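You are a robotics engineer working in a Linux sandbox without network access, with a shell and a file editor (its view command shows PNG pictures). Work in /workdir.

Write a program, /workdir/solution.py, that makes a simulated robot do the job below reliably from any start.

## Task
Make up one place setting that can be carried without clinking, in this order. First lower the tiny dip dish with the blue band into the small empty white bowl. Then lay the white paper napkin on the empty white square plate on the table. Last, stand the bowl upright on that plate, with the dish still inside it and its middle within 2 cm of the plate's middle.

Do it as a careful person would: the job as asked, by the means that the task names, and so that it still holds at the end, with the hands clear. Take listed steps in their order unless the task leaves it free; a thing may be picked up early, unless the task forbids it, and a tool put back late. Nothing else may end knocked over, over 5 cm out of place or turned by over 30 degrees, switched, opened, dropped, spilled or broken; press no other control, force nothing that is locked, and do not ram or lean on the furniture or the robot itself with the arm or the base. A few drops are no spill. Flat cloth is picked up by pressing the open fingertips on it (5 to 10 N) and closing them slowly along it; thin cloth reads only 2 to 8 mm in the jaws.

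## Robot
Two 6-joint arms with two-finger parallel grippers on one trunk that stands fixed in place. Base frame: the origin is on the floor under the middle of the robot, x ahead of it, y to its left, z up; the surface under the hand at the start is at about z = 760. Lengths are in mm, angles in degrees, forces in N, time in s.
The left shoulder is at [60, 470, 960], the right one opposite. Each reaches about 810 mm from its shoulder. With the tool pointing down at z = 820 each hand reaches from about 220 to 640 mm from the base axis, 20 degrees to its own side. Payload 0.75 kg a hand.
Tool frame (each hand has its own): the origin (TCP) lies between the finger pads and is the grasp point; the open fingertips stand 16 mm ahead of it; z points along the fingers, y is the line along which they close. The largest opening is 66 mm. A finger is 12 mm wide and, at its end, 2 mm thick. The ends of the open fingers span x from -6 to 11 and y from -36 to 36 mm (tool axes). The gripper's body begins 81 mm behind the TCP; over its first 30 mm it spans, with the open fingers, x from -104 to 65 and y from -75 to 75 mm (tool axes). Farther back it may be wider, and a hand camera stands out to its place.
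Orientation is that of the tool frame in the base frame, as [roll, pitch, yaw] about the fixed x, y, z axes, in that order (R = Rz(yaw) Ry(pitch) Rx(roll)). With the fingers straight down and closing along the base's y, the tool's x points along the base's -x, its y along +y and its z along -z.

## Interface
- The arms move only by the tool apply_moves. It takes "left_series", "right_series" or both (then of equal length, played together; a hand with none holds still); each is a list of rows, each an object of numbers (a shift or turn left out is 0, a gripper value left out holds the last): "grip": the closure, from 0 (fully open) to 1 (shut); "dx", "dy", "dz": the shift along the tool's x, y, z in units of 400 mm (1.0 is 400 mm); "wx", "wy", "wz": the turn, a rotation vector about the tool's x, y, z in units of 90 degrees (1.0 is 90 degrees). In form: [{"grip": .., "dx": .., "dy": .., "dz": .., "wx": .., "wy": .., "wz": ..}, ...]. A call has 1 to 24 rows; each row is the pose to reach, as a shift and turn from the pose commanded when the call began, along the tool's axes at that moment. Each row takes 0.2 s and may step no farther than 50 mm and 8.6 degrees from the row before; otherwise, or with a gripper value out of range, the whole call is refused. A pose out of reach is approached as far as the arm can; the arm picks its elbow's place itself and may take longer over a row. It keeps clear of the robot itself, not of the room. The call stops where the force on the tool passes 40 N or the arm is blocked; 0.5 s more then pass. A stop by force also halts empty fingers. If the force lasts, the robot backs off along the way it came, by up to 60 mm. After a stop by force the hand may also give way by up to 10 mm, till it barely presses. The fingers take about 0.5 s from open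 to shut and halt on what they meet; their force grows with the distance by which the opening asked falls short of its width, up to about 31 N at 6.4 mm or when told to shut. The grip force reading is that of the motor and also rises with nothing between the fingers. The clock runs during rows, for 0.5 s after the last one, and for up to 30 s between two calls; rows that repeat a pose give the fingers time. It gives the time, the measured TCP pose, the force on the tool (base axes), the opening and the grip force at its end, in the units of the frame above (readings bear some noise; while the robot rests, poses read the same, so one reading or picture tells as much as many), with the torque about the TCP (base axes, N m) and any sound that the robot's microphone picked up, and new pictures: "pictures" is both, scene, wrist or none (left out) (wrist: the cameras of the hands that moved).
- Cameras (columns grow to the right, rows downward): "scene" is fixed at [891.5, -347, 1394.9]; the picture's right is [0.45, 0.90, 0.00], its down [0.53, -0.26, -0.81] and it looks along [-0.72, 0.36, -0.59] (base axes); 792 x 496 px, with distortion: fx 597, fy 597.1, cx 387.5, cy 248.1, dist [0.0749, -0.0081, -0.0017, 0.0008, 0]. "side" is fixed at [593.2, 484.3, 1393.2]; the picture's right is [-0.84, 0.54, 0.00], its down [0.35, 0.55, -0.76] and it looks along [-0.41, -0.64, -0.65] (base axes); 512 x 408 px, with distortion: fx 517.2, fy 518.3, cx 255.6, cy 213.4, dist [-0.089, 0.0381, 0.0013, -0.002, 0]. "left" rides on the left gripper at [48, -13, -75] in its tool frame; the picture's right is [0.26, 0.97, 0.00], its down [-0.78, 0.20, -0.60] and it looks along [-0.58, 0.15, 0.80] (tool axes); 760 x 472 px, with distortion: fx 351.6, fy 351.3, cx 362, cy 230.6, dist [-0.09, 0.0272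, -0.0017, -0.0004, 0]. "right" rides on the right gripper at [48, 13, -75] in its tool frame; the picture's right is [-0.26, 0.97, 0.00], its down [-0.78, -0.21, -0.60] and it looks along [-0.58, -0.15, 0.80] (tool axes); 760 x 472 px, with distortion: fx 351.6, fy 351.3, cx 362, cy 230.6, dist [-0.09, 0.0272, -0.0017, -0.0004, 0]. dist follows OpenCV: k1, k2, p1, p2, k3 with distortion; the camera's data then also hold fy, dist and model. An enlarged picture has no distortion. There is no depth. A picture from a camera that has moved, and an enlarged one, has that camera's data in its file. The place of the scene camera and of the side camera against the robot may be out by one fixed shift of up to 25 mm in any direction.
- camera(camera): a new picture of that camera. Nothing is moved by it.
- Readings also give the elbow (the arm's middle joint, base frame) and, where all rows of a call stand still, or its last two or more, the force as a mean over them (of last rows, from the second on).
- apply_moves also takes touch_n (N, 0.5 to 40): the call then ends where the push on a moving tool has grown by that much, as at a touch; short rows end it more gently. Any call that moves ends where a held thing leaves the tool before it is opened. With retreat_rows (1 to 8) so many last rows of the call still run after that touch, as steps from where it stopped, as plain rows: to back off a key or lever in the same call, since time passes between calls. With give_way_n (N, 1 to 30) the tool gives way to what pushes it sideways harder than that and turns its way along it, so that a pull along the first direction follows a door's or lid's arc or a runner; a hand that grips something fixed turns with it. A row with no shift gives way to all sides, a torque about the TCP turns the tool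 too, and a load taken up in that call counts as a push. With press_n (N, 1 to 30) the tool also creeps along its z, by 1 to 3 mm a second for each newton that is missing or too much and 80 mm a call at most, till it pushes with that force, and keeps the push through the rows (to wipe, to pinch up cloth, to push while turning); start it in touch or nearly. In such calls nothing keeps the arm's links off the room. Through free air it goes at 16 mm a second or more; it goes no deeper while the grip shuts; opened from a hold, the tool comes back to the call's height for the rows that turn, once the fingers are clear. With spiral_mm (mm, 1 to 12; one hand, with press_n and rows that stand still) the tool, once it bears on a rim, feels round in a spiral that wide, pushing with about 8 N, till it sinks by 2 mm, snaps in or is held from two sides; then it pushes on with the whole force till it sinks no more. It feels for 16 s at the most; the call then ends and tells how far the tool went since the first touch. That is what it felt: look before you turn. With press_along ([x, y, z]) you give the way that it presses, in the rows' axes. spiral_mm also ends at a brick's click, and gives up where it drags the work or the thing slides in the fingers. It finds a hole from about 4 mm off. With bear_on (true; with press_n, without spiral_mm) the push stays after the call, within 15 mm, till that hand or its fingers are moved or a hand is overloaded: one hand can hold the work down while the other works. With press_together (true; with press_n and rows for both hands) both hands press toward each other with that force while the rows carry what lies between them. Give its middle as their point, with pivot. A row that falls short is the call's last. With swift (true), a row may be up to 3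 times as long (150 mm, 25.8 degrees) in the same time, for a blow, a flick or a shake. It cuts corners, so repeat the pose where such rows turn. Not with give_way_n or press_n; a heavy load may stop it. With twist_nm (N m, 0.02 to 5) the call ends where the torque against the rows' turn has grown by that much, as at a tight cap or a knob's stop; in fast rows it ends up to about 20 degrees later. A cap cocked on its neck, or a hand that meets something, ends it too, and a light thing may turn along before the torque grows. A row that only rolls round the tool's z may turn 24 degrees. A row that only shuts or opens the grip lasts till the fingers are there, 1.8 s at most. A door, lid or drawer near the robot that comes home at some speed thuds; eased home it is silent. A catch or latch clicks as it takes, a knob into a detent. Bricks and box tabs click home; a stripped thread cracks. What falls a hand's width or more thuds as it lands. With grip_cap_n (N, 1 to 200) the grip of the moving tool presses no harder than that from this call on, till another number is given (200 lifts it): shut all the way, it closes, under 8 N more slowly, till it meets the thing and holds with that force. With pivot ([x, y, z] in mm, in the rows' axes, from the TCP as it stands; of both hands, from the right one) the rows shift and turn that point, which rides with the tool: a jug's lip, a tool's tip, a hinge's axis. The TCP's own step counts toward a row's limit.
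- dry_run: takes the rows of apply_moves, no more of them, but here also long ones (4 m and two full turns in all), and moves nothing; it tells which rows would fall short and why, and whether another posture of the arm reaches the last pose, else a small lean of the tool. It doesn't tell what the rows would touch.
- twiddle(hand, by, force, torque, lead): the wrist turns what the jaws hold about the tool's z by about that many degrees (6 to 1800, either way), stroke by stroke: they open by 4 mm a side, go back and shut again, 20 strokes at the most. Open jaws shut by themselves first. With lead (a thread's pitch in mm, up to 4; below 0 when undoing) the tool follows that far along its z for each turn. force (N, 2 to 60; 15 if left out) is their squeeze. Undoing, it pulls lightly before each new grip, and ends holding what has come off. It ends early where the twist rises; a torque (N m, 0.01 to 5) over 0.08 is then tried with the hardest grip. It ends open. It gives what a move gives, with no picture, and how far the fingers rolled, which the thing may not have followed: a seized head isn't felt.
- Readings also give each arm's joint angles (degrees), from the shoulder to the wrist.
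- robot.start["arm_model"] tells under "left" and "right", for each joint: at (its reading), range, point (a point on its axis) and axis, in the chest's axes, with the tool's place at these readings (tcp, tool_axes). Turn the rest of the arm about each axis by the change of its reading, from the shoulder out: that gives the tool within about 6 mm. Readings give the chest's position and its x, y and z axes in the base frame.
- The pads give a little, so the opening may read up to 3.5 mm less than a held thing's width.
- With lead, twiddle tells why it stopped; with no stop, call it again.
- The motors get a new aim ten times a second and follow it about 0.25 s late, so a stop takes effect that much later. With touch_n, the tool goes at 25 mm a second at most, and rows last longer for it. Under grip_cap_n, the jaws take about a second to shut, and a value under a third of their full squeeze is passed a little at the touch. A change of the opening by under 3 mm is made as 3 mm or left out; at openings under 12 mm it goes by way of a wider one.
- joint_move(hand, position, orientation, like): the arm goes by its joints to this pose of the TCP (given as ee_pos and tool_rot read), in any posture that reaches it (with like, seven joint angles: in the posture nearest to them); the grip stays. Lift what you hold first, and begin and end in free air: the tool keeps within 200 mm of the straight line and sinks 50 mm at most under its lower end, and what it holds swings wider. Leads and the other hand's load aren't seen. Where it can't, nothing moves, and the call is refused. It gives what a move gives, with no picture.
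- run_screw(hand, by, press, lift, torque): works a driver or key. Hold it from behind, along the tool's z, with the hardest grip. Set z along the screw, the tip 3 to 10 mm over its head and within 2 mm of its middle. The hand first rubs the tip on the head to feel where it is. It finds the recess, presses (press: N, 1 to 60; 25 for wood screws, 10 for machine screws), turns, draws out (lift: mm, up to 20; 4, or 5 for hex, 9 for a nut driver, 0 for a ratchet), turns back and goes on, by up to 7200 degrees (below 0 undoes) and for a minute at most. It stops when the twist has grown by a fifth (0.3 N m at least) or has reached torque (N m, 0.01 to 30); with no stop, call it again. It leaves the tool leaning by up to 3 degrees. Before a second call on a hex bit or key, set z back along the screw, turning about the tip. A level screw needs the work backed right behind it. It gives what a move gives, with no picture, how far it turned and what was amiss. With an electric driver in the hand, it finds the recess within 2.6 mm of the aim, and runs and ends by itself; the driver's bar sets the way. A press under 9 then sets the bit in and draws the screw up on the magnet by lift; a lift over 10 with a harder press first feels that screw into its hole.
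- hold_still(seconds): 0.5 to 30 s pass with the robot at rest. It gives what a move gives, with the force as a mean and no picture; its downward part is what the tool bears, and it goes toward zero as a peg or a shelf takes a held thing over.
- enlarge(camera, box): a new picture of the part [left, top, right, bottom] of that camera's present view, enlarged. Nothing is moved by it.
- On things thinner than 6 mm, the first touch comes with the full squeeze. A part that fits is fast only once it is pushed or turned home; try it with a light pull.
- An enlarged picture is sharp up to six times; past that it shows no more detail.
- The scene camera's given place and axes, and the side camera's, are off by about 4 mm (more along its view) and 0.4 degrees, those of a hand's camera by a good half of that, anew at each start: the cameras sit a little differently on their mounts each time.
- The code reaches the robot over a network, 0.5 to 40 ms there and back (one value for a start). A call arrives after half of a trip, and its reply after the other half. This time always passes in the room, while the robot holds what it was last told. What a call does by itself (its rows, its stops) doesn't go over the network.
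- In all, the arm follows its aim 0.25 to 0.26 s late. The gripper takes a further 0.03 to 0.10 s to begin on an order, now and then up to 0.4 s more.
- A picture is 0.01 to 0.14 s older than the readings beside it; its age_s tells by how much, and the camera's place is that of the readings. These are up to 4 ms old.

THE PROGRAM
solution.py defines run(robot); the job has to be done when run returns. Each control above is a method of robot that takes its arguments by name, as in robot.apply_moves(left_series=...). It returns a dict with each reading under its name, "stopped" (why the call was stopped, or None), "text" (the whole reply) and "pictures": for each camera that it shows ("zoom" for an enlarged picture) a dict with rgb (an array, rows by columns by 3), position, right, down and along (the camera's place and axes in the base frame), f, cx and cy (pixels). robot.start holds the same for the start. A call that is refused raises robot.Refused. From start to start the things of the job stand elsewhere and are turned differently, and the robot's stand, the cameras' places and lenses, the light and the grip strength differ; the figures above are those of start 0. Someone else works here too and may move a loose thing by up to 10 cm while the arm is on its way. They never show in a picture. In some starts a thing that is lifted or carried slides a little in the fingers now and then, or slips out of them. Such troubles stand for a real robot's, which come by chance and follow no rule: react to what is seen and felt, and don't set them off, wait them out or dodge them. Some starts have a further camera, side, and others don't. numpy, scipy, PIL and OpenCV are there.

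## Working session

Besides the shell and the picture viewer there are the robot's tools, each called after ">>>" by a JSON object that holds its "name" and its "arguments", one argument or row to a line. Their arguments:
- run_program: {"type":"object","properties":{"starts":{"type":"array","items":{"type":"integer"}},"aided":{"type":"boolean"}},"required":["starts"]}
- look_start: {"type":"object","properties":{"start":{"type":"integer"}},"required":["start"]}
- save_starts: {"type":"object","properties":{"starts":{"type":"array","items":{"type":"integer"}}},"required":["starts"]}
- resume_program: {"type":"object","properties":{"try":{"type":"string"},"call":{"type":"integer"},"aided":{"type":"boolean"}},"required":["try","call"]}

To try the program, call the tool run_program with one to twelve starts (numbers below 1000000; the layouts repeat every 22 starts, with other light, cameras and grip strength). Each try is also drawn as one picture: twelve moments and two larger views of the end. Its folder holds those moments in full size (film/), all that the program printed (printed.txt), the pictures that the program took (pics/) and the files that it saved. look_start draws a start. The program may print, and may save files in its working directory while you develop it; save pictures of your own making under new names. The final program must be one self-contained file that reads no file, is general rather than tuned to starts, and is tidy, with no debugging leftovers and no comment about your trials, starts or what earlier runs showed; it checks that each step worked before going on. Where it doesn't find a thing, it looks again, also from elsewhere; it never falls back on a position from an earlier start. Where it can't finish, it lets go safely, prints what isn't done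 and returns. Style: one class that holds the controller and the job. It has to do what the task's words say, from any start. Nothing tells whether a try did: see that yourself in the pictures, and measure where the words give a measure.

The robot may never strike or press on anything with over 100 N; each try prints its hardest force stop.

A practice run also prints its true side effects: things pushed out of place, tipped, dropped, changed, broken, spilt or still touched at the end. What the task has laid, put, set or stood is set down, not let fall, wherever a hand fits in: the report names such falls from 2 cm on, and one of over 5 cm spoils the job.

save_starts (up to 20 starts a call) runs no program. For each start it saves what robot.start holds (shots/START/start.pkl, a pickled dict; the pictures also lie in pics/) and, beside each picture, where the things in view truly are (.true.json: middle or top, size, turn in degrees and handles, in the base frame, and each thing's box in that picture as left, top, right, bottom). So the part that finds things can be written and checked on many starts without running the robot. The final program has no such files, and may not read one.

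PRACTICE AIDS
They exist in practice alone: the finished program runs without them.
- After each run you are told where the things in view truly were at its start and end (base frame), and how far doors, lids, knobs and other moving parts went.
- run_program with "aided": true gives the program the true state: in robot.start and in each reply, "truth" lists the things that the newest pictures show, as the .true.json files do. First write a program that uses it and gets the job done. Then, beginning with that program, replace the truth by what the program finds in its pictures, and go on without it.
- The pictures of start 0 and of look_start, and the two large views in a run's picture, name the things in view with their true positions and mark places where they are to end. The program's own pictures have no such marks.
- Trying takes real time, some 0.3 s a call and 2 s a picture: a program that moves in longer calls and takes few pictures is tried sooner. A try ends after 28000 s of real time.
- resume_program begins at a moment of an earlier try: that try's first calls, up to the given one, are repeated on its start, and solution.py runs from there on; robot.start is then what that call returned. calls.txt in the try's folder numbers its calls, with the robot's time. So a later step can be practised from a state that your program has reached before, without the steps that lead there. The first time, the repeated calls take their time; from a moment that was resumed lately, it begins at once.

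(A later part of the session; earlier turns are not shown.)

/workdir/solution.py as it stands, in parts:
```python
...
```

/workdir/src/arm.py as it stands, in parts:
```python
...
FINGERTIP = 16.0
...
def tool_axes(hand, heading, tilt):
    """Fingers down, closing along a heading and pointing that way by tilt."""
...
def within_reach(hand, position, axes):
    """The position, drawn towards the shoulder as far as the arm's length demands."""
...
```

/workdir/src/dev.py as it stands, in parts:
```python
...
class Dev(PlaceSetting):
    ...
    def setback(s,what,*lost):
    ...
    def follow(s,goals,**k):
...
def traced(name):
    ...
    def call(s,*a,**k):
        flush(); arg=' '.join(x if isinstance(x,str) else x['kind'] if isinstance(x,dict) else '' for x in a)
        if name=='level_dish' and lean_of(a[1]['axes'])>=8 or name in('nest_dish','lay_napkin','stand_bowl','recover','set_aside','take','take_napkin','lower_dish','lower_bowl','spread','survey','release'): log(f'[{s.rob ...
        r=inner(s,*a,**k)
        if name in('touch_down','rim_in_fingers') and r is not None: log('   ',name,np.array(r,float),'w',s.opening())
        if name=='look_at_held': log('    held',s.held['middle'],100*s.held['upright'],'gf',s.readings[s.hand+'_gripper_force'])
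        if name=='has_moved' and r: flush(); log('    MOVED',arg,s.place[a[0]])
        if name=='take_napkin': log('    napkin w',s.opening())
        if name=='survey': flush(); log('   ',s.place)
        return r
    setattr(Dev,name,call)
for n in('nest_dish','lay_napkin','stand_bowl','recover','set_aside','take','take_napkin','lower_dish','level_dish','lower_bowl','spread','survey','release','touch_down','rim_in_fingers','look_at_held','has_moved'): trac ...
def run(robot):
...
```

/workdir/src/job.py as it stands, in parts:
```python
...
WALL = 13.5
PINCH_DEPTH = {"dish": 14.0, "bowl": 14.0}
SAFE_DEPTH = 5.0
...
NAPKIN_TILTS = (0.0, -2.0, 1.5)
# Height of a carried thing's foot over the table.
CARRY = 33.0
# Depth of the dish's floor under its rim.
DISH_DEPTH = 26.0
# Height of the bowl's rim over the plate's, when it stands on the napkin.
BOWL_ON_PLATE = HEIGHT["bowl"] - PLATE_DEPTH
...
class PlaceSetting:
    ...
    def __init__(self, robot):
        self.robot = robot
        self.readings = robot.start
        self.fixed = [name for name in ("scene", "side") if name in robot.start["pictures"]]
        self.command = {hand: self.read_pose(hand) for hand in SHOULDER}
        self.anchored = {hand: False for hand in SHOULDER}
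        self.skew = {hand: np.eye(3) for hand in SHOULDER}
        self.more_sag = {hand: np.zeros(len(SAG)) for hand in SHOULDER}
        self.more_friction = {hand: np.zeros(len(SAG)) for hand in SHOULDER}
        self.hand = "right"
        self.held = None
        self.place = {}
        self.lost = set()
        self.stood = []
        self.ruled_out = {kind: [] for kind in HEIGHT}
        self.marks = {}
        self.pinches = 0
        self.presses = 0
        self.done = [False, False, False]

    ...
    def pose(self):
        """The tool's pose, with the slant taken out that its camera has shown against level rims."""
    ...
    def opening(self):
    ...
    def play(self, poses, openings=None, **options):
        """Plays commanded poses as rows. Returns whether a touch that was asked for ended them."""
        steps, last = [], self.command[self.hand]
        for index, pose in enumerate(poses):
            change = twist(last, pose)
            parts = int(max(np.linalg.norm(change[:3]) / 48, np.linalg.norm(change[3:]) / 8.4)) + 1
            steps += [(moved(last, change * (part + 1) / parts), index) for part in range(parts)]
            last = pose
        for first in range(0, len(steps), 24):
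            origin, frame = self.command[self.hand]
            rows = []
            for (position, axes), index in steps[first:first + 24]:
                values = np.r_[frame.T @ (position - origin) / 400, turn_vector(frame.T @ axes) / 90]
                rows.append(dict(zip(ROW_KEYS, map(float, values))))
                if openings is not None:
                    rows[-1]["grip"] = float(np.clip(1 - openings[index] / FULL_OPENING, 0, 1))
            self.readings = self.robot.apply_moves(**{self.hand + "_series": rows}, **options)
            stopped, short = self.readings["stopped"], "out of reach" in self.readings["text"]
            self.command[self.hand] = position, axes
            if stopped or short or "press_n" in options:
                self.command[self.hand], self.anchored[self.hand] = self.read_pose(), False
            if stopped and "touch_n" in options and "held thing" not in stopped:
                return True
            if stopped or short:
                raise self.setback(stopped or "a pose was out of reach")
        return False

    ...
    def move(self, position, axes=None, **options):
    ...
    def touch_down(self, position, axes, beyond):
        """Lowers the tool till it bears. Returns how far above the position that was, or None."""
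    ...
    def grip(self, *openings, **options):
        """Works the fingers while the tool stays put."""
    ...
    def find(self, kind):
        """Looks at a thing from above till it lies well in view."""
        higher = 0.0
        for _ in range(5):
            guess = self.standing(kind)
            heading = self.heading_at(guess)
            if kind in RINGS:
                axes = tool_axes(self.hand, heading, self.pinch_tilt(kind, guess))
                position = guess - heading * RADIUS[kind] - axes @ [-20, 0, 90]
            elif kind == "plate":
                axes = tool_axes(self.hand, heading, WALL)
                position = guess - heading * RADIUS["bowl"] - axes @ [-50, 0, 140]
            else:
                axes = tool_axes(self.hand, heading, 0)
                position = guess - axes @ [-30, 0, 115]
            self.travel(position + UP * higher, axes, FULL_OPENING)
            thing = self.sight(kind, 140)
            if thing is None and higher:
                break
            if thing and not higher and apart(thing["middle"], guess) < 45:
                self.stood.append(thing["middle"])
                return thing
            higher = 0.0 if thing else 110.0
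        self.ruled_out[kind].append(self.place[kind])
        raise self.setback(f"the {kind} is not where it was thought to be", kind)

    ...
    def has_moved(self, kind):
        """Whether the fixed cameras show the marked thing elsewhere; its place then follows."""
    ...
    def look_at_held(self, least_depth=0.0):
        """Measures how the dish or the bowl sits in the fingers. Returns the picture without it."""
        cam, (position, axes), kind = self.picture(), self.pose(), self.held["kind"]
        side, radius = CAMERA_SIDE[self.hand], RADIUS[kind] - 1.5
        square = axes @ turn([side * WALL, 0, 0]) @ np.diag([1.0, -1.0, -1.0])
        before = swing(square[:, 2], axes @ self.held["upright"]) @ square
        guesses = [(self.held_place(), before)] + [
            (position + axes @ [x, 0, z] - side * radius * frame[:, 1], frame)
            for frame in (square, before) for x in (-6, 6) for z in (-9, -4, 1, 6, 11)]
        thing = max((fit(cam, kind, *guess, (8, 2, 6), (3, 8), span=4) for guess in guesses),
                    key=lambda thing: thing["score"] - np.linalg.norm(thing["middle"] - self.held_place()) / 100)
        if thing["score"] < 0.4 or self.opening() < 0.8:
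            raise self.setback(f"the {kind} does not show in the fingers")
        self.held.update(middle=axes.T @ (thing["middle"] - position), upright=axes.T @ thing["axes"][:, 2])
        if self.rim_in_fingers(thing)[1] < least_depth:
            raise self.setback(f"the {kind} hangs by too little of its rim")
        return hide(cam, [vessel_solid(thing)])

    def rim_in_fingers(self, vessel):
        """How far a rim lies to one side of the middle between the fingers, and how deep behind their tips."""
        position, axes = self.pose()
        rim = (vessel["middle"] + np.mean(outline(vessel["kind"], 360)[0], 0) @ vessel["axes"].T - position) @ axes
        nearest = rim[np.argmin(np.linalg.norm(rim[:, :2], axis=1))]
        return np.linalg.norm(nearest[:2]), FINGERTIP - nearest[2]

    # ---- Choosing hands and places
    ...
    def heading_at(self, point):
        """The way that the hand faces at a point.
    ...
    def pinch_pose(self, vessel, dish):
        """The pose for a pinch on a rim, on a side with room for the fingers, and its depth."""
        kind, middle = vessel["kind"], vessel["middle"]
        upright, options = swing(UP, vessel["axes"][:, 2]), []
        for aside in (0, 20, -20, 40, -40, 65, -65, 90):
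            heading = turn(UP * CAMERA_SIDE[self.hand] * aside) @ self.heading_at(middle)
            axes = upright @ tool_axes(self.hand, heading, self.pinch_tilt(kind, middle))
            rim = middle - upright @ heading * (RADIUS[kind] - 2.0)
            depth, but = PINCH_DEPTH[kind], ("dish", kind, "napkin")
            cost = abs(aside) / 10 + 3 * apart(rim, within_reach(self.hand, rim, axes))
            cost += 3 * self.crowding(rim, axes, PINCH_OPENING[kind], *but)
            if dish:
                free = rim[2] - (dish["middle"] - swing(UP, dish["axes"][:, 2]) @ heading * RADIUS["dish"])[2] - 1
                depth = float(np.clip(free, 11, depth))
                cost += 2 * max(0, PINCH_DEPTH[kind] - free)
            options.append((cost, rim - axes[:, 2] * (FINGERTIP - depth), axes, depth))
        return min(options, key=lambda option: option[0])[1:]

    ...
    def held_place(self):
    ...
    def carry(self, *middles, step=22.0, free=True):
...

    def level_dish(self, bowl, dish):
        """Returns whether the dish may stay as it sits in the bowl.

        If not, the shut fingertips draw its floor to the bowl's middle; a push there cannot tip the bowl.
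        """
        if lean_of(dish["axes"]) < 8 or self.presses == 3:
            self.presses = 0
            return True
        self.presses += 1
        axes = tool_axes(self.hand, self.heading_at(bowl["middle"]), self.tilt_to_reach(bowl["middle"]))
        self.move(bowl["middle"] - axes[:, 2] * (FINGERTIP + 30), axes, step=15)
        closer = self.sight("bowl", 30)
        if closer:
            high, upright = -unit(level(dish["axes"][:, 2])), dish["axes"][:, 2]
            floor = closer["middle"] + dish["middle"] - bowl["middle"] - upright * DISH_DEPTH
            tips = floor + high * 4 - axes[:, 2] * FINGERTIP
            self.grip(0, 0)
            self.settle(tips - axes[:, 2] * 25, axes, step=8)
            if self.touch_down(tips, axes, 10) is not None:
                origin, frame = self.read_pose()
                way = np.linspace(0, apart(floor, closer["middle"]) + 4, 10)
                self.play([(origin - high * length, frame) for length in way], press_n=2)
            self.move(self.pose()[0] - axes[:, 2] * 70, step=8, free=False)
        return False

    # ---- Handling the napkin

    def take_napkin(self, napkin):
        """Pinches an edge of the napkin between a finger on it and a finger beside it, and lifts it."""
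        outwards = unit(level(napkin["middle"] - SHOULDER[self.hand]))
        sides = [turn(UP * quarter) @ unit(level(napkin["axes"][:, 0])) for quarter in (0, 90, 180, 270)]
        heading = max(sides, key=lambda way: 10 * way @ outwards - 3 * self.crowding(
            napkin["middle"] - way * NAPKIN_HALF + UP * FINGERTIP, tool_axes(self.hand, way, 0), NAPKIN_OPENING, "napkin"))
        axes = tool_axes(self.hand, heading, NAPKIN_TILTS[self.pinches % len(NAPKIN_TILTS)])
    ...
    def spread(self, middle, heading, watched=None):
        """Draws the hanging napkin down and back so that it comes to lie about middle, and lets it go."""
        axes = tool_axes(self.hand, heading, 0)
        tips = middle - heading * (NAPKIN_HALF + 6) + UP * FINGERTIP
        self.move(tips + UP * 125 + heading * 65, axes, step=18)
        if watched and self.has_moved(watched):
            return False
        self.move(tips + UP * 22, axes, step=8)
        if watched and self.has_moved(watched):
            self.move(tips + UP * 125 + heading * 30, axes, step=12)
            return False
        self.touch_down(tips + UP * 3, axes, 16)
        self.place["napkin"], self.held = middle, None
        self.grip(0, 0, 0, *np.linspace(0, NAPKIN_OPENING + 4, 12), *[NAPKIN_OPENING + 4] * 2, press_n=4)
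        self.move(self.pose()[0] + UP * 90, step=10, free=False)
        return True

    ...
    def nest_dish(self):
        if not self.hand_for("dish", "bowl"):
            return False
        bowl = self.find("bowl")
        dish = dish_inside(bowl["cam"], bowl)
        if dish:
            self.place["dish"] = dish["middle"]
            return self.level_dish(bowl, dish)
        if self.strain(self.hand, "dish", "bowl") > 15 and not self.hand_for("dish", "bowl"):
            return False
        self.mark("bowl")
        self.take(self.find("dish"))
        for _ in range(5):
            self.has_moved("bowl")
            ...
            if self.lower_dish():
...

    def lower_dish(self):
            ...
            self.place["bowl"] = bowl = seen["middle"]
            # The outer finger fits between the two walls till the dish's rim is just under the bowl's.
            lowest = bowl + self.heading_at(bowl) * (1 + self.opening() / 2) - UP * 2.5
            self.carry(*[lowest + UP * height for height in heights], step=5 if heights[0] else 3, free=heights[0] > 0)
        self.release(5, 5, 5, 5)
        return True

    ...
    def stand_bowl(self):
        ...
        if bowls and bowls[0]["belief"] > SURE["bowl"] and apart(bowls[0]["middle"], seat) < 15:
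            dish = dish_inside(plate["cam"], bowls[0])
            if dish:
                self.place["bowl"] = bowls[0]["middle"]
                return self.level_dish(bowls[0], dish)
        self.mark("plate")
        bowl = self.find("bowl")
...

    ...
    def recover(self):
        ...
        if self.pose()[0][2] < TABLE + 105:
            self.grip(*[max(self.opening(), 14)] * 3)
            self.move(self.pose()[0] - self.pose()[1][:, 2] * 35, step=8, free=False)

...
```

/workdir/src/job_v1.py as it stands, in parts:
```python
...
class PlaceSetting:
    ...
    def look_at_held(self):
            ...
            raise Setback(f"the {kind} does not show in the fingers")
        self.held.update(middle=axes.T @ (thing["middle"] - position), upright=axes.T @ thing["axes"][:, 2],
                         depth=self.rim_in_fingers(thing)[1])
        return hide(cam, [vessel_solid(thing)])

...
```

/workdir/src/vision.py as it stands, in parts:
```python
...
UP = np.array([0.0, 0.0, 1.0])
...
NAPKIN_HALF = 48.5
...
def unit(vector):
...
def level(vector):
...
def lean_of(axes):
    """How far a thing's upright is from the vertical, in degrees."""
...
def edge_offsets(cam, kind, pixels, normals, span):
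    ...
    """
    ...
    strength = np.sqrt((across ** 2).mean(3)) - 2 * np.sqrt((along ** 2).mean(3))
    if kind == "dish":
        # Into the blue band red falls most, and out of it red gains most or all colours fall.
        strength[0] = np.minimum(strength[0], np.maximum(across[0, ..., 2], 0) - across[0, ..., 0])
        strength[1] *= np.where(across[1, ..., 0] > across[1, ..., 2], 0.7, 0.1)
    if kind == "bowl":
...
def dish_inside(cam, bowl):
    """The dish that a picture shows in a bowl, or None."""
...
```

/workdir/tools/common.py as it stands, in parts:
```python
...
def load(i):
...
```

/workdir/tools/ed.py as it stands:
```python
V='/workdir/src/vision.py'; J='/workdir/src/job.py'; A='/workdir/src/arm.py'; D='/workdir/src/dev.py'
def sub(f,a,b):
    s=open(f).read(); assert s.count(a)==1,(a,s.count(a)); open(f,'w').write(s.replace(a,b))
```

View /workdir/view/a.png

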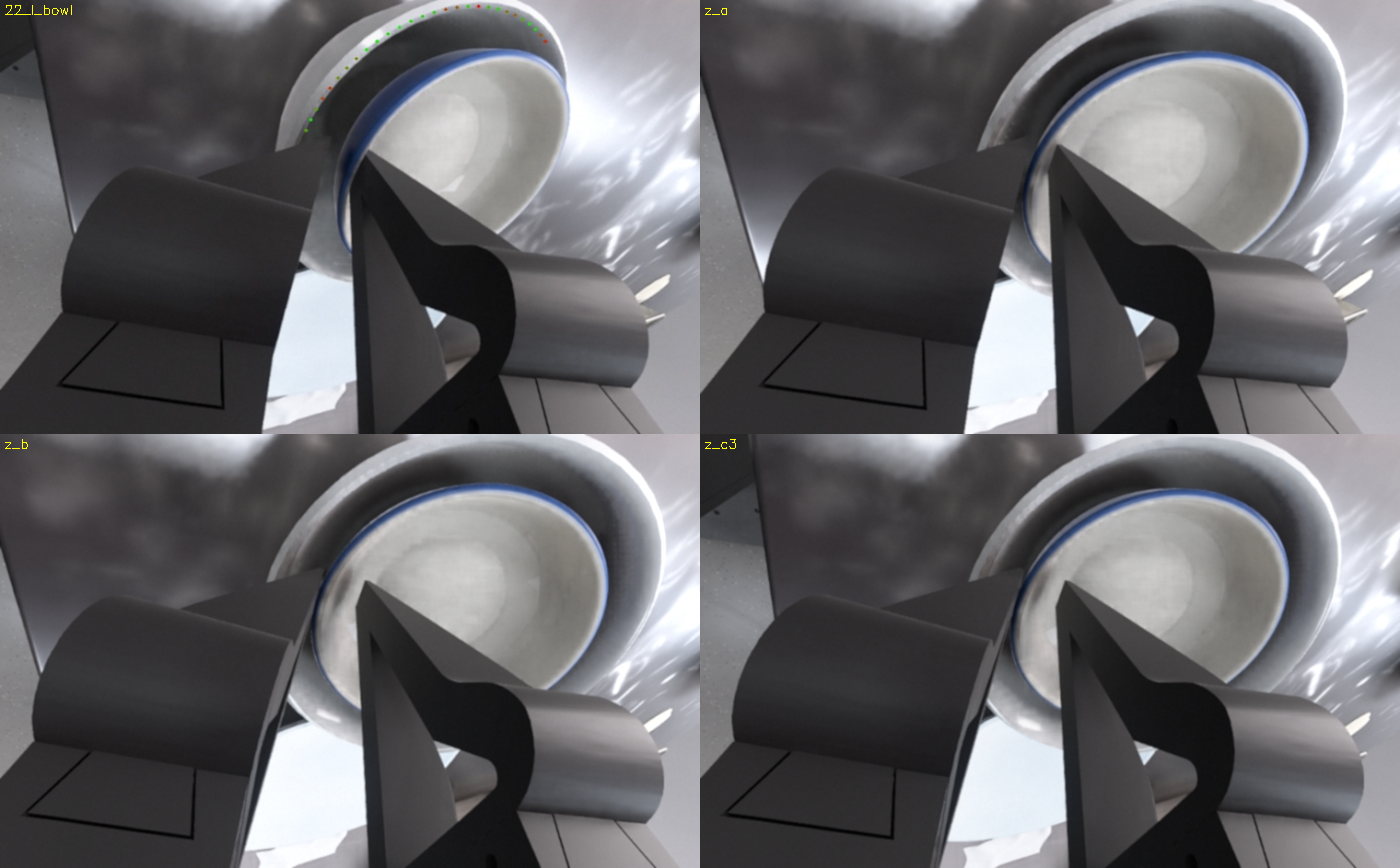

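```bash
cd /workdir && python3 - <<'E'
import cv2,pickle,numpy as np
out=[]
for f in ['42_r_napkin','43_r_napkin','47_r_plate']:
    out.append(cv2.resize(cv2.imread('runs/025_start12/%s.jpg'%f),(520,323)))
for f in ['44_scene_plate','45_scene_plate','46_scene_plate']:
    im=cv2.imread('runs/025_start12/%s.jpg'%f); out.append(cv2.resize(im[200:374,190:470],(520,323),interpolation=cv2.INTER_CUBIC))
cv2.imwrite('view/a.png',np.vstack([np.hstack(out[:3]),np.hstack(out[3:])]))
for f in ['42_r_napkin','43_r_napkin','44_scene_plate','45_scene_plate','46_scene_plate','47_r_plate']:
    p=pickle.load(open('runs/025_start12/%s.pkl'%f,'rb')); t=p['truth']['paper napkin']; print(f,p['pose'][0].round(),p['opening'],{k:v for k,v in t.items() if k not in('box','name')})
E
grep -E '^(6[0-9]|7[0-9]) ' runs/025_start12/mov.txt
```

```text
42_r_napkin [ 449. -283.  876.] 66.0 {'centre': [440.0, -240.0, 761.0], 'corners': [[495.0, -279.0, 760.0], [477.0, -186.0, 761.0], [379.0, -205.0, 760.0], [399.0, -297.0, 760.0]], 'top_z': 764.0, 'own_corners': [[379.0, -205.0, 760.0], [399.0, -297.0, 760.0], [495.0, -279.0, 760.0], [477.0, -186.0, 761.0]], 'lies_open': 1.0}
43_r_napkin [ 393. -247.  823.] 32.0 {'centre': [440.0, -240.0, 761.0], 'corners': [[495.0, -279.0, 760.0], [477.0, -186.0, 761.0], [379.0, -205.0, 760.0], [399.0, -297.0, 760.0]], 'top_z': 764.0, 'own_corners': [[379.0, -205.0, 760.0], [399.0, -297.0, 760.0], [495.0, -279.0, 760.0], [477.0, -186.0, 761.0]], 'lies_open': 1.0}
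44_scene_plate [ 414. -233.  907.] 1.0 {'centre': [418.0, -249.0, 850.0], 'corners': [[442.0, -302.0, 817.0], [415.0, -200.0, 877.0], [402.0, -204.0, 839.0], [442.0, -302.0, 817.0]], 'top_z': 908.0, 'own_corners': [[409.0, -198.0, 890.0], [415.0, -282.0, 908.0], [442.0, -302.0, 817.0], [407.0, -217.0, 797.0]], 'lies_open': 0.18}
45_scene_plate [409. -20. 909.] 1.0 {'centre': [426.0, -28.0, 854.0], 'corners': [[485.0, -13.0, 825.0], [485.0, -13.0, 825.0], [374.0, -29.0, 878.0], [372.0, -37.0, 890.0]], 'top_z': 916.0, 'own_corners': [[372.0, -37.0, 890.0], [454.0, -34.0, 916.0], [485.0, -13.0, 825.0], [396.0, -31.0, 797.0]], 'lies_open': 0.17}
46_scene_plate [414. -84. 809.] 1.0 {'centre': [428.0, -71.0, 778.0], 'corners': [[475.0, -72.0, 783.0], [484.0, -40.0, 772.0], [390.0, -35.0, 768.0], [383.0, -100.0, 772.0]], 'top_z': 821.0, 'own_corners': [[381.0, -82.0, 794.0], [453.0, -93.0, 821.0], [484.0, -40.0, 772.0], [390.0, -35.0, 768.0]], 'lies_open': 0.64}
47_r_plate [334. -94. 916.] 66.0 {'centre': [427.0, -83.0, 773.0], 'corners': [[483.0, -54.0, 771.0], [389.0, -55.0, 768.0], [386.0, -103.0, 773.0], [480.0, -66.0, 775.0]], 'top_z': 799.0, 'own_corners': [[405.0, -78.0, 786.0], [450.0, -89.0, 799.0], [483.0, -54.0, 771.0], [389.0, -55.0, 768.0]], 'lies_open': 0.49}
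61 r None 35 1 1 D431 dq2 1.1 err -0.6 -1.0 -0.3 ms 0.11 0.02
63 r None 15 1 1 D400 dq2 1.0 err 0.9 -1.4 -0.2 ms 0.05 -0.02
65 r None 8 1 1 D401 dq2 2.7 err 0.4 0.2 -0.0 ms 0.06 -0.01
66 r None 4 0 1 D400 dq2 1.7 err -0.7 -0.4 -0.2 ms 0.06 -0.01
70 r napkin 10 1 0 D426 dq2 -11.5 err 0.6 -1.1 -0.7 ms 0.06 -0.01
73 r napkin 18 1 1 D569 dq2 31.5 err -1.1 0.3 -1.0 ms 0.01 -0.04
75 r napkin 8 1 1 D523 dq2 -5.3 err 0.9 -1.3 1.6 ms 0.01 -0.04
77 r napkin 4 0 1 D522 dq2 1.2 err -0.2 1.0 -1.7 ms 0.01 -0.04
```

View /workdir/view/a.png

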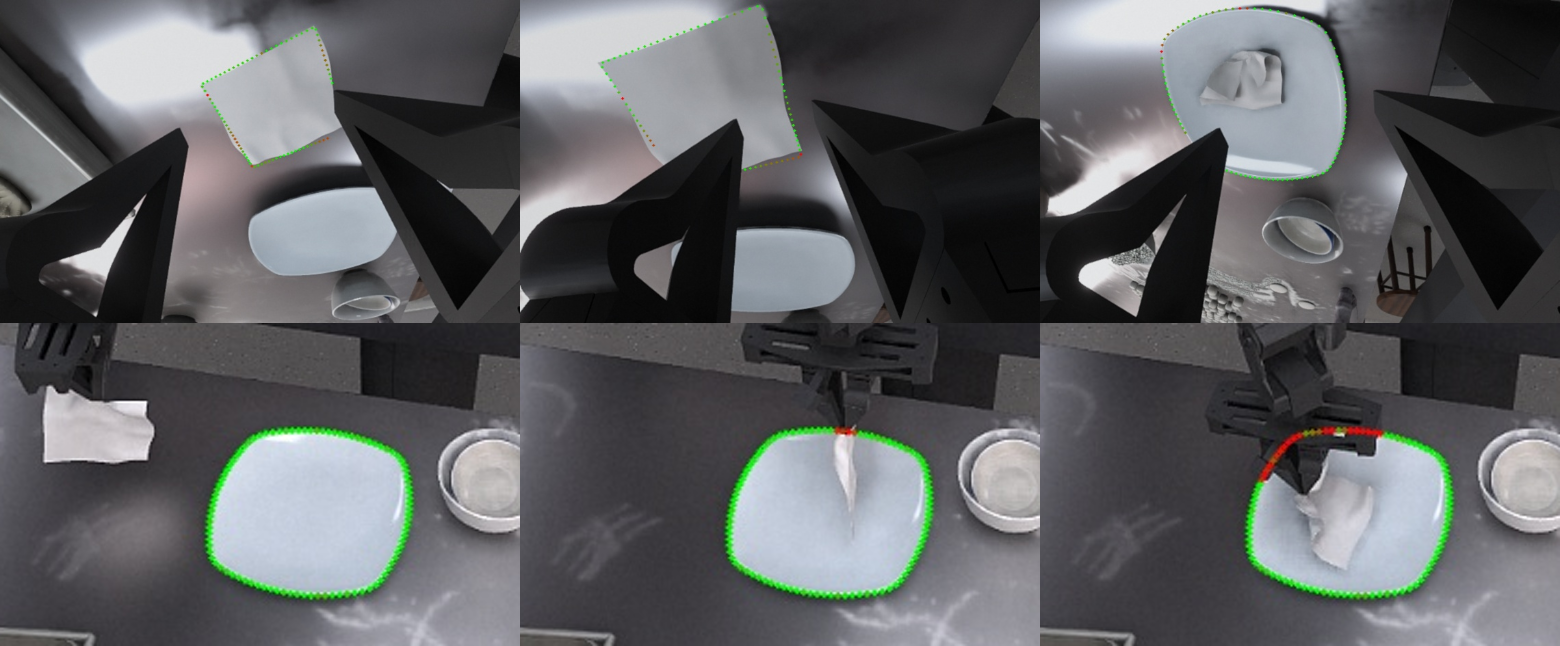

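```bash
cd /workdir && cat > tools/napstat.py <<'E'
import sys,glob,pickle,re,numpy as np
np.set_printoptions(precision=0,suppress=True,linewidth=200)
for d in sorted(sum([glob.glob(a) for a in sys.argv[1:]],[])):
    try: L=open(d+'/log.txt').read().split('\n')
    except OSError: continue
    for i,l in enumerate(L):
        if re.search(r'\] \w+ spread',l):
            names=[]
            for x in L[i+1:i+12]:
                m=re.match(r'\s*(\d+_\w+)',x)
                if m: names.append(m.group(1))
                if m and re.search(r'_[lr]_plate',m.group(1)): break
            ps=[pickle.load(open(d+'/'+n+'.pkl','rb')) for n in names]
            if len(ps)<3: continue
            h=ps[0]['pose'][1][:,1]*(1 if ps[0]['hand']=='left' else -1); h[2]=0; h/=np.linalg.norm(h); s=np.cross([0,0,1],h)
            out=[]; 
            for p in (ps[0],ps[-2],ps[-1]):
                t=p['truth']['paper napkin']; c=np.array(t['own_corners']); pl=np.array(p['truth']['plate at the table edge']['centre'])
                if p is ps[0]: order=np.argsort(-c[:,2]); pl0=pl
                e=c[order]-pl; top=e[:2].mean(0); bot=e[2:].mean(0)
                out.append('held(%.0f,%.0f,%.0f) free(%.0f,%.0f,%.0f) o%.2f'%(top@h,top@s,top[2],bot@h,bot@s,bot[2],t['lies_open']))
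            print(d[5:],'hd%.0f'%np.degrees(np.arctan2(h[1],h[0])),' | '.join(out),'top%.0f'%t['top_z'],'plate',(pl-pl0)@h//1)
E
python3 tools/napstat.py 'runs/02[015]*'
```

```text
020_start1 hd3 held(-5,-7,133) free(18,-6,50) o0.24 | held(-70,-3,27) free(14,-3,0) o0.86 | held(-37,-0,9) free(55,-5,2) o0.92 top790 plate -14.0
020_start17 hd36 held(11,-10,144) free(29,-5,53) o0.31 | held(-54,-8,44) free(12,-4,-1) o0.78 | held(-41,-1,26) free(46,-1,0) o0.91 top801 plate -12.0
020_start4 hd27 held(-0,-1,137) free(26,-5,52) o0.24 | held(-69,-4,31) free(4,-4,-2) o0.73 | held(-40,-2,6) free(42,-4,0) o0.84 top781 plate -9.0
020_start5 hd12 held(22,-10,148) free(37,-6,57) o0.25 | held(-45,-10,44) free(15,-7,-0) o0.75 | held(-31,-1,26) free(54,-4,2) o0.88 top802 plate -9.0
021_start2 hd9 held(18,-12,139) free(25,-10,46) o0.21 | held(-49,-9,42) free(17,-12,0) o0.80 | held(-31,-1,24) free(56,-2,3) o0.91 top798 plate -9.0
021_start3 hd88 held(2,-1,124) free(17,-26,43) o0.20 | held(-69,-9,20) free(19,-27,3) o0.88 | held(-38,-8,13) free(51,-32,4) o0.91 top787 plate -13.0
021_start5 hd12 held(1,5,138) free(19,-4,58) o0.24 | held(-67,5,28) free(-5,-6,-2) o0.73 | held(-32,6,8) free(41,-7,0) o0.80 top787 plate -14.0
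021_start6 hd24 held(10,11,134) free(19,7,37) o0.15 | held(-62,6,19) free(-2,-4,-0) o0.74 | held(-33,7,4) free(27,-9,1) o0.76 top779 plate -8.0
021_start7 hd62 held(21,2,130) free(33,-2,50) o0.18 | held(-54,-6,24) free(14,-4,0) o0.72 | held(-33,-1,11) free(49,-9,2) o0.83 top790 plate -9.0
021_start8 hd92 held(32,-11,148) free(46,0,62) o0.27 | held(-36,-14,46) free(15,-17,0) o0.69 | held(-21,-11,26) free(53,-24,4) o0.82 top804 plate -9.0
025_start10 hd89 held(22,-11,132) free(19,-11,45) o0.18 | held(-49,-13,38) free(5,-11,0) o0.73 | held(-26,-10,26) free(47,-15,2) o0.81 top799 plate -13.0
025_start11 hd-7 held(10,-11,136) free(32,-31,54) o0.23 | held(-61,-11,30) free(14,-24,0) o0.77 | held(-37,-3,7) free(46,-17,4) o0.84 top788 plate -8.0
025_start12 hd91 held(15,7,133) free(27,-21,41) o0.17 | held(-37,4,38) free(12,-17,0) o0.64 | held(-34,-7,22) free(-5,-16,-0) o0.49 top799 plate 0.0
025_start13 hd18 held(19,-2,148) free(38,9,54) o0.30 | held(-51,-2,47) free(18,3,-2) o0.80 | held(-34,-1,22) free(56,7,2) o0.94 top800 plate -10.0
025_start15 hd23 held(16,13,148) free(26,8,56) o0.22 | held(-49,9,47) free(14,8,0) o0.74 | held(-33,7,20) free(50,7,2) o0.87 top797 plate -1.0
025_start6 hd24 held(20,11,143) free(34,5,48) o0.19 | held(-53,8,35) free(32,3,0) o0.87 | held(-32,4,7) free(64,-3,4) o0.97 top779 plate -1.0
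025_start7 hd63 held(16,0,130) free(34,-8,50) o0.28 | held(-53,-4,22) free(17,-12,-1) o0.82 | held(-26,1,11) free(49,-16,2) o0.85 top793 plate -8.0
025_start9 hd17 held(0,-4,129) free(25,-8,46) o0.29 | held(-69,-3,25) free(11,-3,0) o0.82 | held(-41,-2,11) free(48,3,0) o0.90 top790 plate -14.0
```

```bash
cd /workdir && cat > tools/wedge.py <<'E'
import sys,glob,pickle,re,numpy as np
rows=[]
for d in sorted(sum([glob.glob(a) for a in sys.argv[1:]],[])):
    try: L=open(d+'/log.txt').read().split('\n')
    except OSError: continue
    idx=[i for i,l in enumerate(L) if 'rim_in_fingers' in l and re.match(r'\s*\d+_[lr]_dish',L[i-1])]
    for a,b in zip(idx,idx[1:]):
        A=[float(x) for x in re.findall(r'-?[\d.]+',L[a])]; B=[float(x) for x in re.findall(r'-?[\d.]+',L[b])]
        if A[2]>15 and B[2]<15 and b-a<4:
            p=pickle.load(open(d+'/'+L[a-1].split()[0]+'.pkl','rb')); t=p['truth'].get('dip dish')
            if not t: continue
            h=p['pose'][0]-p['things'][0]['middle']
            az=(np.degrees(np.arctan2(h[1],h[0]))-t['yaw'])%360
            rows.append((round(az),A[1],B[1],B[2],round(np.degrees(np.arccos(-p['pose'][1][2,2]))),d[5:]))
for r in sorted(rows): print(r,end='  ' )
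E
python3 tools/wedge.py 'runs/01[7-9]*' 'runs/02*' | sed -e 's/np.float64//g' -e "s/'//g" -e 's/_start/_/g'
```

```text
(5, 16.0, 12.0, 2.4, 19, 026_3)  (6, 16.4, 15.6, 7.1, 19, 018_3)  (7, 14.4, 7.6, 2.0, 19, 019_3)  (23, 12.6, 16.6, 3.2, 14, 026_11)  (51, 12.1, 14.2, 3.2, 14, 018_11)  (51, 15.4, 12.2, 8.9, 13, 025_7)  (56, 12.7, 13.0, 2.0, 13, 025_11)  (64, 15.5, 11.6, 2.2, 13, 018_11)  (81, 11.7, 10.4, 9.3, 19, 021_7)  (85, 8.5, 11.6, 3.3, 14, 018_8)  (86, 15.2, 2.9, 2.5, 20, 018_8)  (95, 13.8, 6.8, 1.9, 13, 021_8)  (98, 14.2, 10.6, 7.7, 17, 020_1)  (99, 16.2, 15.5, 8.5, 13, 026_12)  (100, 15.2, 13.5, 8.6, 17, 026_1)  (101, 14.7, 11.4, 3.5, 14, 025_12)  (102, 14.4, 15.1, 8.3, 14, 026_1)  (109, 12.4, 11.1, 1.9, 14, 018_4)  (114, 14.8, 10.9, 2.0, 21, 019_20)  (116, 12.0, 9.6, 3.4, 14, 020_4)  (117, 14.1, 10.7, 2.3, 21, 018_20)  (123, 13.5, 8.3, 2.6, 14, 025_15)  (151, 13.8, 15.6, 2.3, 14, 018_2)  (152, 12.8, 11.1, 2.9, 14, 019_2)  (178, 13.5, 15.4, 2.9, 14, 021_2)  (183, 14.8, 11.2, 2.2, 13, 021_5)  (208, 14.9, 12.9, 2.1, 13, 020_5)  (220, 12.8, 9.5, 3.2, 18, 018_14)  (222, 12.1, 7.0, 3.2, 18, 017_14)  (222, 14.5, 11.1, 3.2, 18, 019_14)  (223, 13.8, 12.8, 3.2, 17, 026_14)  (282, 15.9, 14.7, 3.1, 13, 026_13)  (287, 13.7, 11.2, 2.4, 14, 025_13)  (293, 13.5, 12.8, 2.2, 14, 017_0)  (298, 15.4, 12.7, 2.2, 14, 026_0)  (299, 14.4, 13.8, 2.9, 14, 020_17)  (307, 13.6, 13.7, 2.0, 13, 019_10)  (308, 14.3, 8.3, 3.1, 14, 021_3)  (310, 13.1, 12.2, 3.2, 19, 025_9)  (327, 12.9, 14.0, 2.4, 14, 019_10)  (330, 13.1, 11.9, 2.0, 14, 025_10)  (330, 13.9, 13.4, 2.0, 14, 026_10)  (335, 13.0, 11.4, 8.3, 13, 021_6)  (336, 13.2, 8.1, 8.5, 13, 021_6)  (336, 13.4, 12.8, 8.5, 13, 025_6)  (344, 13.3, 15.9, 3.2, 14, 025_9)  (346, 12.6, 14.3, 3.2, 14, 019_9)  (352, 13.6, 12.6, 2.9, 14, 018_9)  
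```

```bash
cd /workdir && for d in runs/02[0156]*; do grep -H -E 'dish 3 0' $d/mov.txt | sed -e 's/runs.//' -e 's/.mov.txt:/ /' -e 's/dish 3 0.*err//' -e 's/ms.*//' | tr '\n' ' '; tools/sm $d | grep -o -m1 'tilt[0-9]*/[0-9]*' | head -1; done
```

```text
020_start1 47 r  2.8 0.3 10.9  tilt17/16
020_start17 47 r  -1.3 0.9 0.0  tilt1/0
020_start4 33 r  3.3 0.2 6.9  tilt1/3
020_start5 47 r  -0.2 -0.2 4.2  tilt13/14
021_start2 29 l  2.6 -1.2 6.0  tilt7/8
021_start3 31 r  1.3 0.0 2.1  tilt1/1
021_start5 48 r  0.1 -0.9 0.5  tilt2/1
021_start6 76 r  1.1 0.1 3.1  tilt27/28
021_start7 54 r  3.3 2.7 11.4  tilt28/29
021_start8 33 l  -0.6 0.7 -1.1  tilt2/1
025_start10 31 l  -0.1 -1.6 3.6  tilt0/1
025_start11 34 r  -1.4 1.6 0.7  tilt1/2
025_start12 30 l  1.0 -0.9 6.1  tilt18/19
025_start13 29 r  1.3 1.0 2.1  tilt2/2
025_start15 31 l  0.3 -0.3 1.0  tilt1/0
025_start6 46 r  -1.0 -0.3 -1.0  tilt3/1
025_start7 47 r  9.1 -1.5 19.4  tilt10/10
025_start9 49 l  5.3 -1.0 5.5  tilt14/15
026_start0 33 l  1.5 -1.8 4.2  tilt1/0
026_start1 68 r  2.3 1.3 8.1  tilt16/16
026_start10 31 l  -1.5 -0.8 -0.2  tilt1/1
026_start11 34 r  1.6 2.7 3.8  tilt18/18
026_start12 31 l  3.2 -3.5 5.5  tilt15/16
026_start13 33 r  1.6 0.4 2.6  tilt18/18
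026_start14 30 r  2.5 -1.0 5.7  tilt11/10
026_start3 29 r  0.2 -0.6 0.5  tilt2/1
```

```bash
cd /workdir && cat > /tmp/e.py <<'E'
exec(open('/workdir/tools/ed.py').read())
s=open(J).read()
a=s.index('    def level_dish(self'); b=s.index('    # ---- Handling the napkin')
open(J,'w').write(s[:a]+s[b:])
sub(J,'''# Depth of the dish's floor under its rim.
DISH_DEPTH = 26.0
''','''# How deep under the bowl's rim a fingertip has room beside the dish.
FINGER_ROOM = 11.5
''')
sub(J,'PINCH_DEPTH = {"dish": 14.0, "bowl": 14.0}','PINCH_DEPTH = {"dish": 13.0, "bowl": 13.0}')
sub(J,'''        self.presses = 0
''','''        self.thick_sides = []
''')
sub(J,'''            return self.level_dish(bowl, dish)
''','''            return True
''')
sub(J,'''            dish = dish_inside(plate["cam"], bowls[0])
            if dish:
                self.place["bowl"] = bowls[0]["middle"]
                return self.level_dish(bowls[0], dish)
''','''            if dish_inside(plate["cam"], bowls[0]):
                return True
''')
sub(J,'''            if dish:
                free = rim[2]''','''            if kind == "dish":
                cost += 30 * any(heading @ side > np.cos(np.radians(12)) for side in self.thick_sides)
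            if dish:
                free = rim[2]''')
sub(J,'''        position, axes = self.pose()
        self.held = {"kind": kind, "middle": axes.T @ (vessel''','''        position, axes = self.pose()
        if kind == "dish" and self.opening() > 6 and len(self.thick_sides) < 3:
            self.thick_sides.append(unit(level(vessel["middle"] - position)))
            raise self.setback("the fingers stand too far apart on this side of the dish to fit into the bowl")
        self.held = {"kind": kind, "middle": axes.T @ (vessel''')
sub(J,'''        self.held.update(middle=axes.T @ (thing["middle"] - position), upright=axes.T @ thing["axes"][:, 2])
        if self.rim_in_fingers(thing)[1] < least_depth:''','''        self.held.update(middle=axes.T @ (thing["middle"] - position), upright=axes.T @ thing["axes"][:, 2],
                         depth=self.rim_in_fingers(thing)[1])
        if self.held["depth"] < least_depth:''')
sub(J,'''            # The outer finger fits between the two walls till the dish's rim is just under the bowl's.
            lowest = bowl + self.heading_at(bowl) * (1 + self.opening() / 2) - UP * 2.5
            self.carry(*[lowest + UP * height for height in heights], step=5 if heights[0] else 3, free=heights[0] > 0)
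''','''            lowest = (bowl + self.heading_at(bowl) * (2.5 + self.opening() / 2)
                      + UP * np.clip(self.held["depth"] - FINGER_ROOM, -3, 3))
            self.carry(*[lowest + UP * height for height in heights], step=5 if heights[0] else 3, free=heights[0] > 0)
        if self.held_place()[2] > lowest[2] + 3.5:
            # The outer finger bears on the bowl and would tip it.
            self.carry(lowest + UP * 5, step=3, free=False)
''')
sub(J,'self.grip(*[max(self.opening(), 14)] * 3)','self.grip(*[max(self.opening(), 18)] * 3)')
sub(J,'''        axes = tool_axes(self.hand, heading, 0)
        tips = middle - heading * (NAPKIN_HALF + 6) + UP * FINGERTIP
        self.move(tips + UP * 125 + heading * 65, axes, step=18)
        if watched and self.has_moved(watched):
            return False
        self.move(tips + UP * 22, axes, step=8)
        if watched and self.has_moved(watched):
            self.move(tips + UP * 125 + heading * 30, axes, step=12)
            return False
        self.touch_down(tips + UP * 3, axes, 16)
''','''        tips = middle - heading * (NAPKIN_HALF + 6) + UP * FINGERTIP
        arc = [(tips + heading * ahead + UP * height, tool_axes(self.hand, heading, tilt)) for ahead, height, tilt in NAPKIN_ARC]
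        arc = [(within_reach(self.hand, position, axes), axes) for position, axes in arc]
        self.follow(arc[:1], step=18)
        if watched and self.has_moved(watched):
            return False
        self.follow(arc[1:], step=8)
        if watched and self.has_moved(watched):
            self.follow(arc[-2::-1], step=12)
            return False
        self.touch_down(tips + UP * 3, arc[-1][1], 16)
''')
sub(J,'''# Height of a carried thing's foot''','''# The way on which the napkin stays taut as it is laid: how far ahead of its end, how high, and the fingers' lean.
NAPKIN_ARC = ((80, 125, 20), (80, 82, 20), (48, 70, 15), (20, 48, 8), (0, 22, 0))
# Height of a carried thing's foot''')
sub(D,"name=='level_dish' and lean_of(a[1]['axes'])>=8 or ","")
sub(D,"'level_dish',","")
E
python3 /tmp/e.py; tools/mk; grep -n "presses\|level_dish\|DISH_" solution.py
```

```text
(no output)
```

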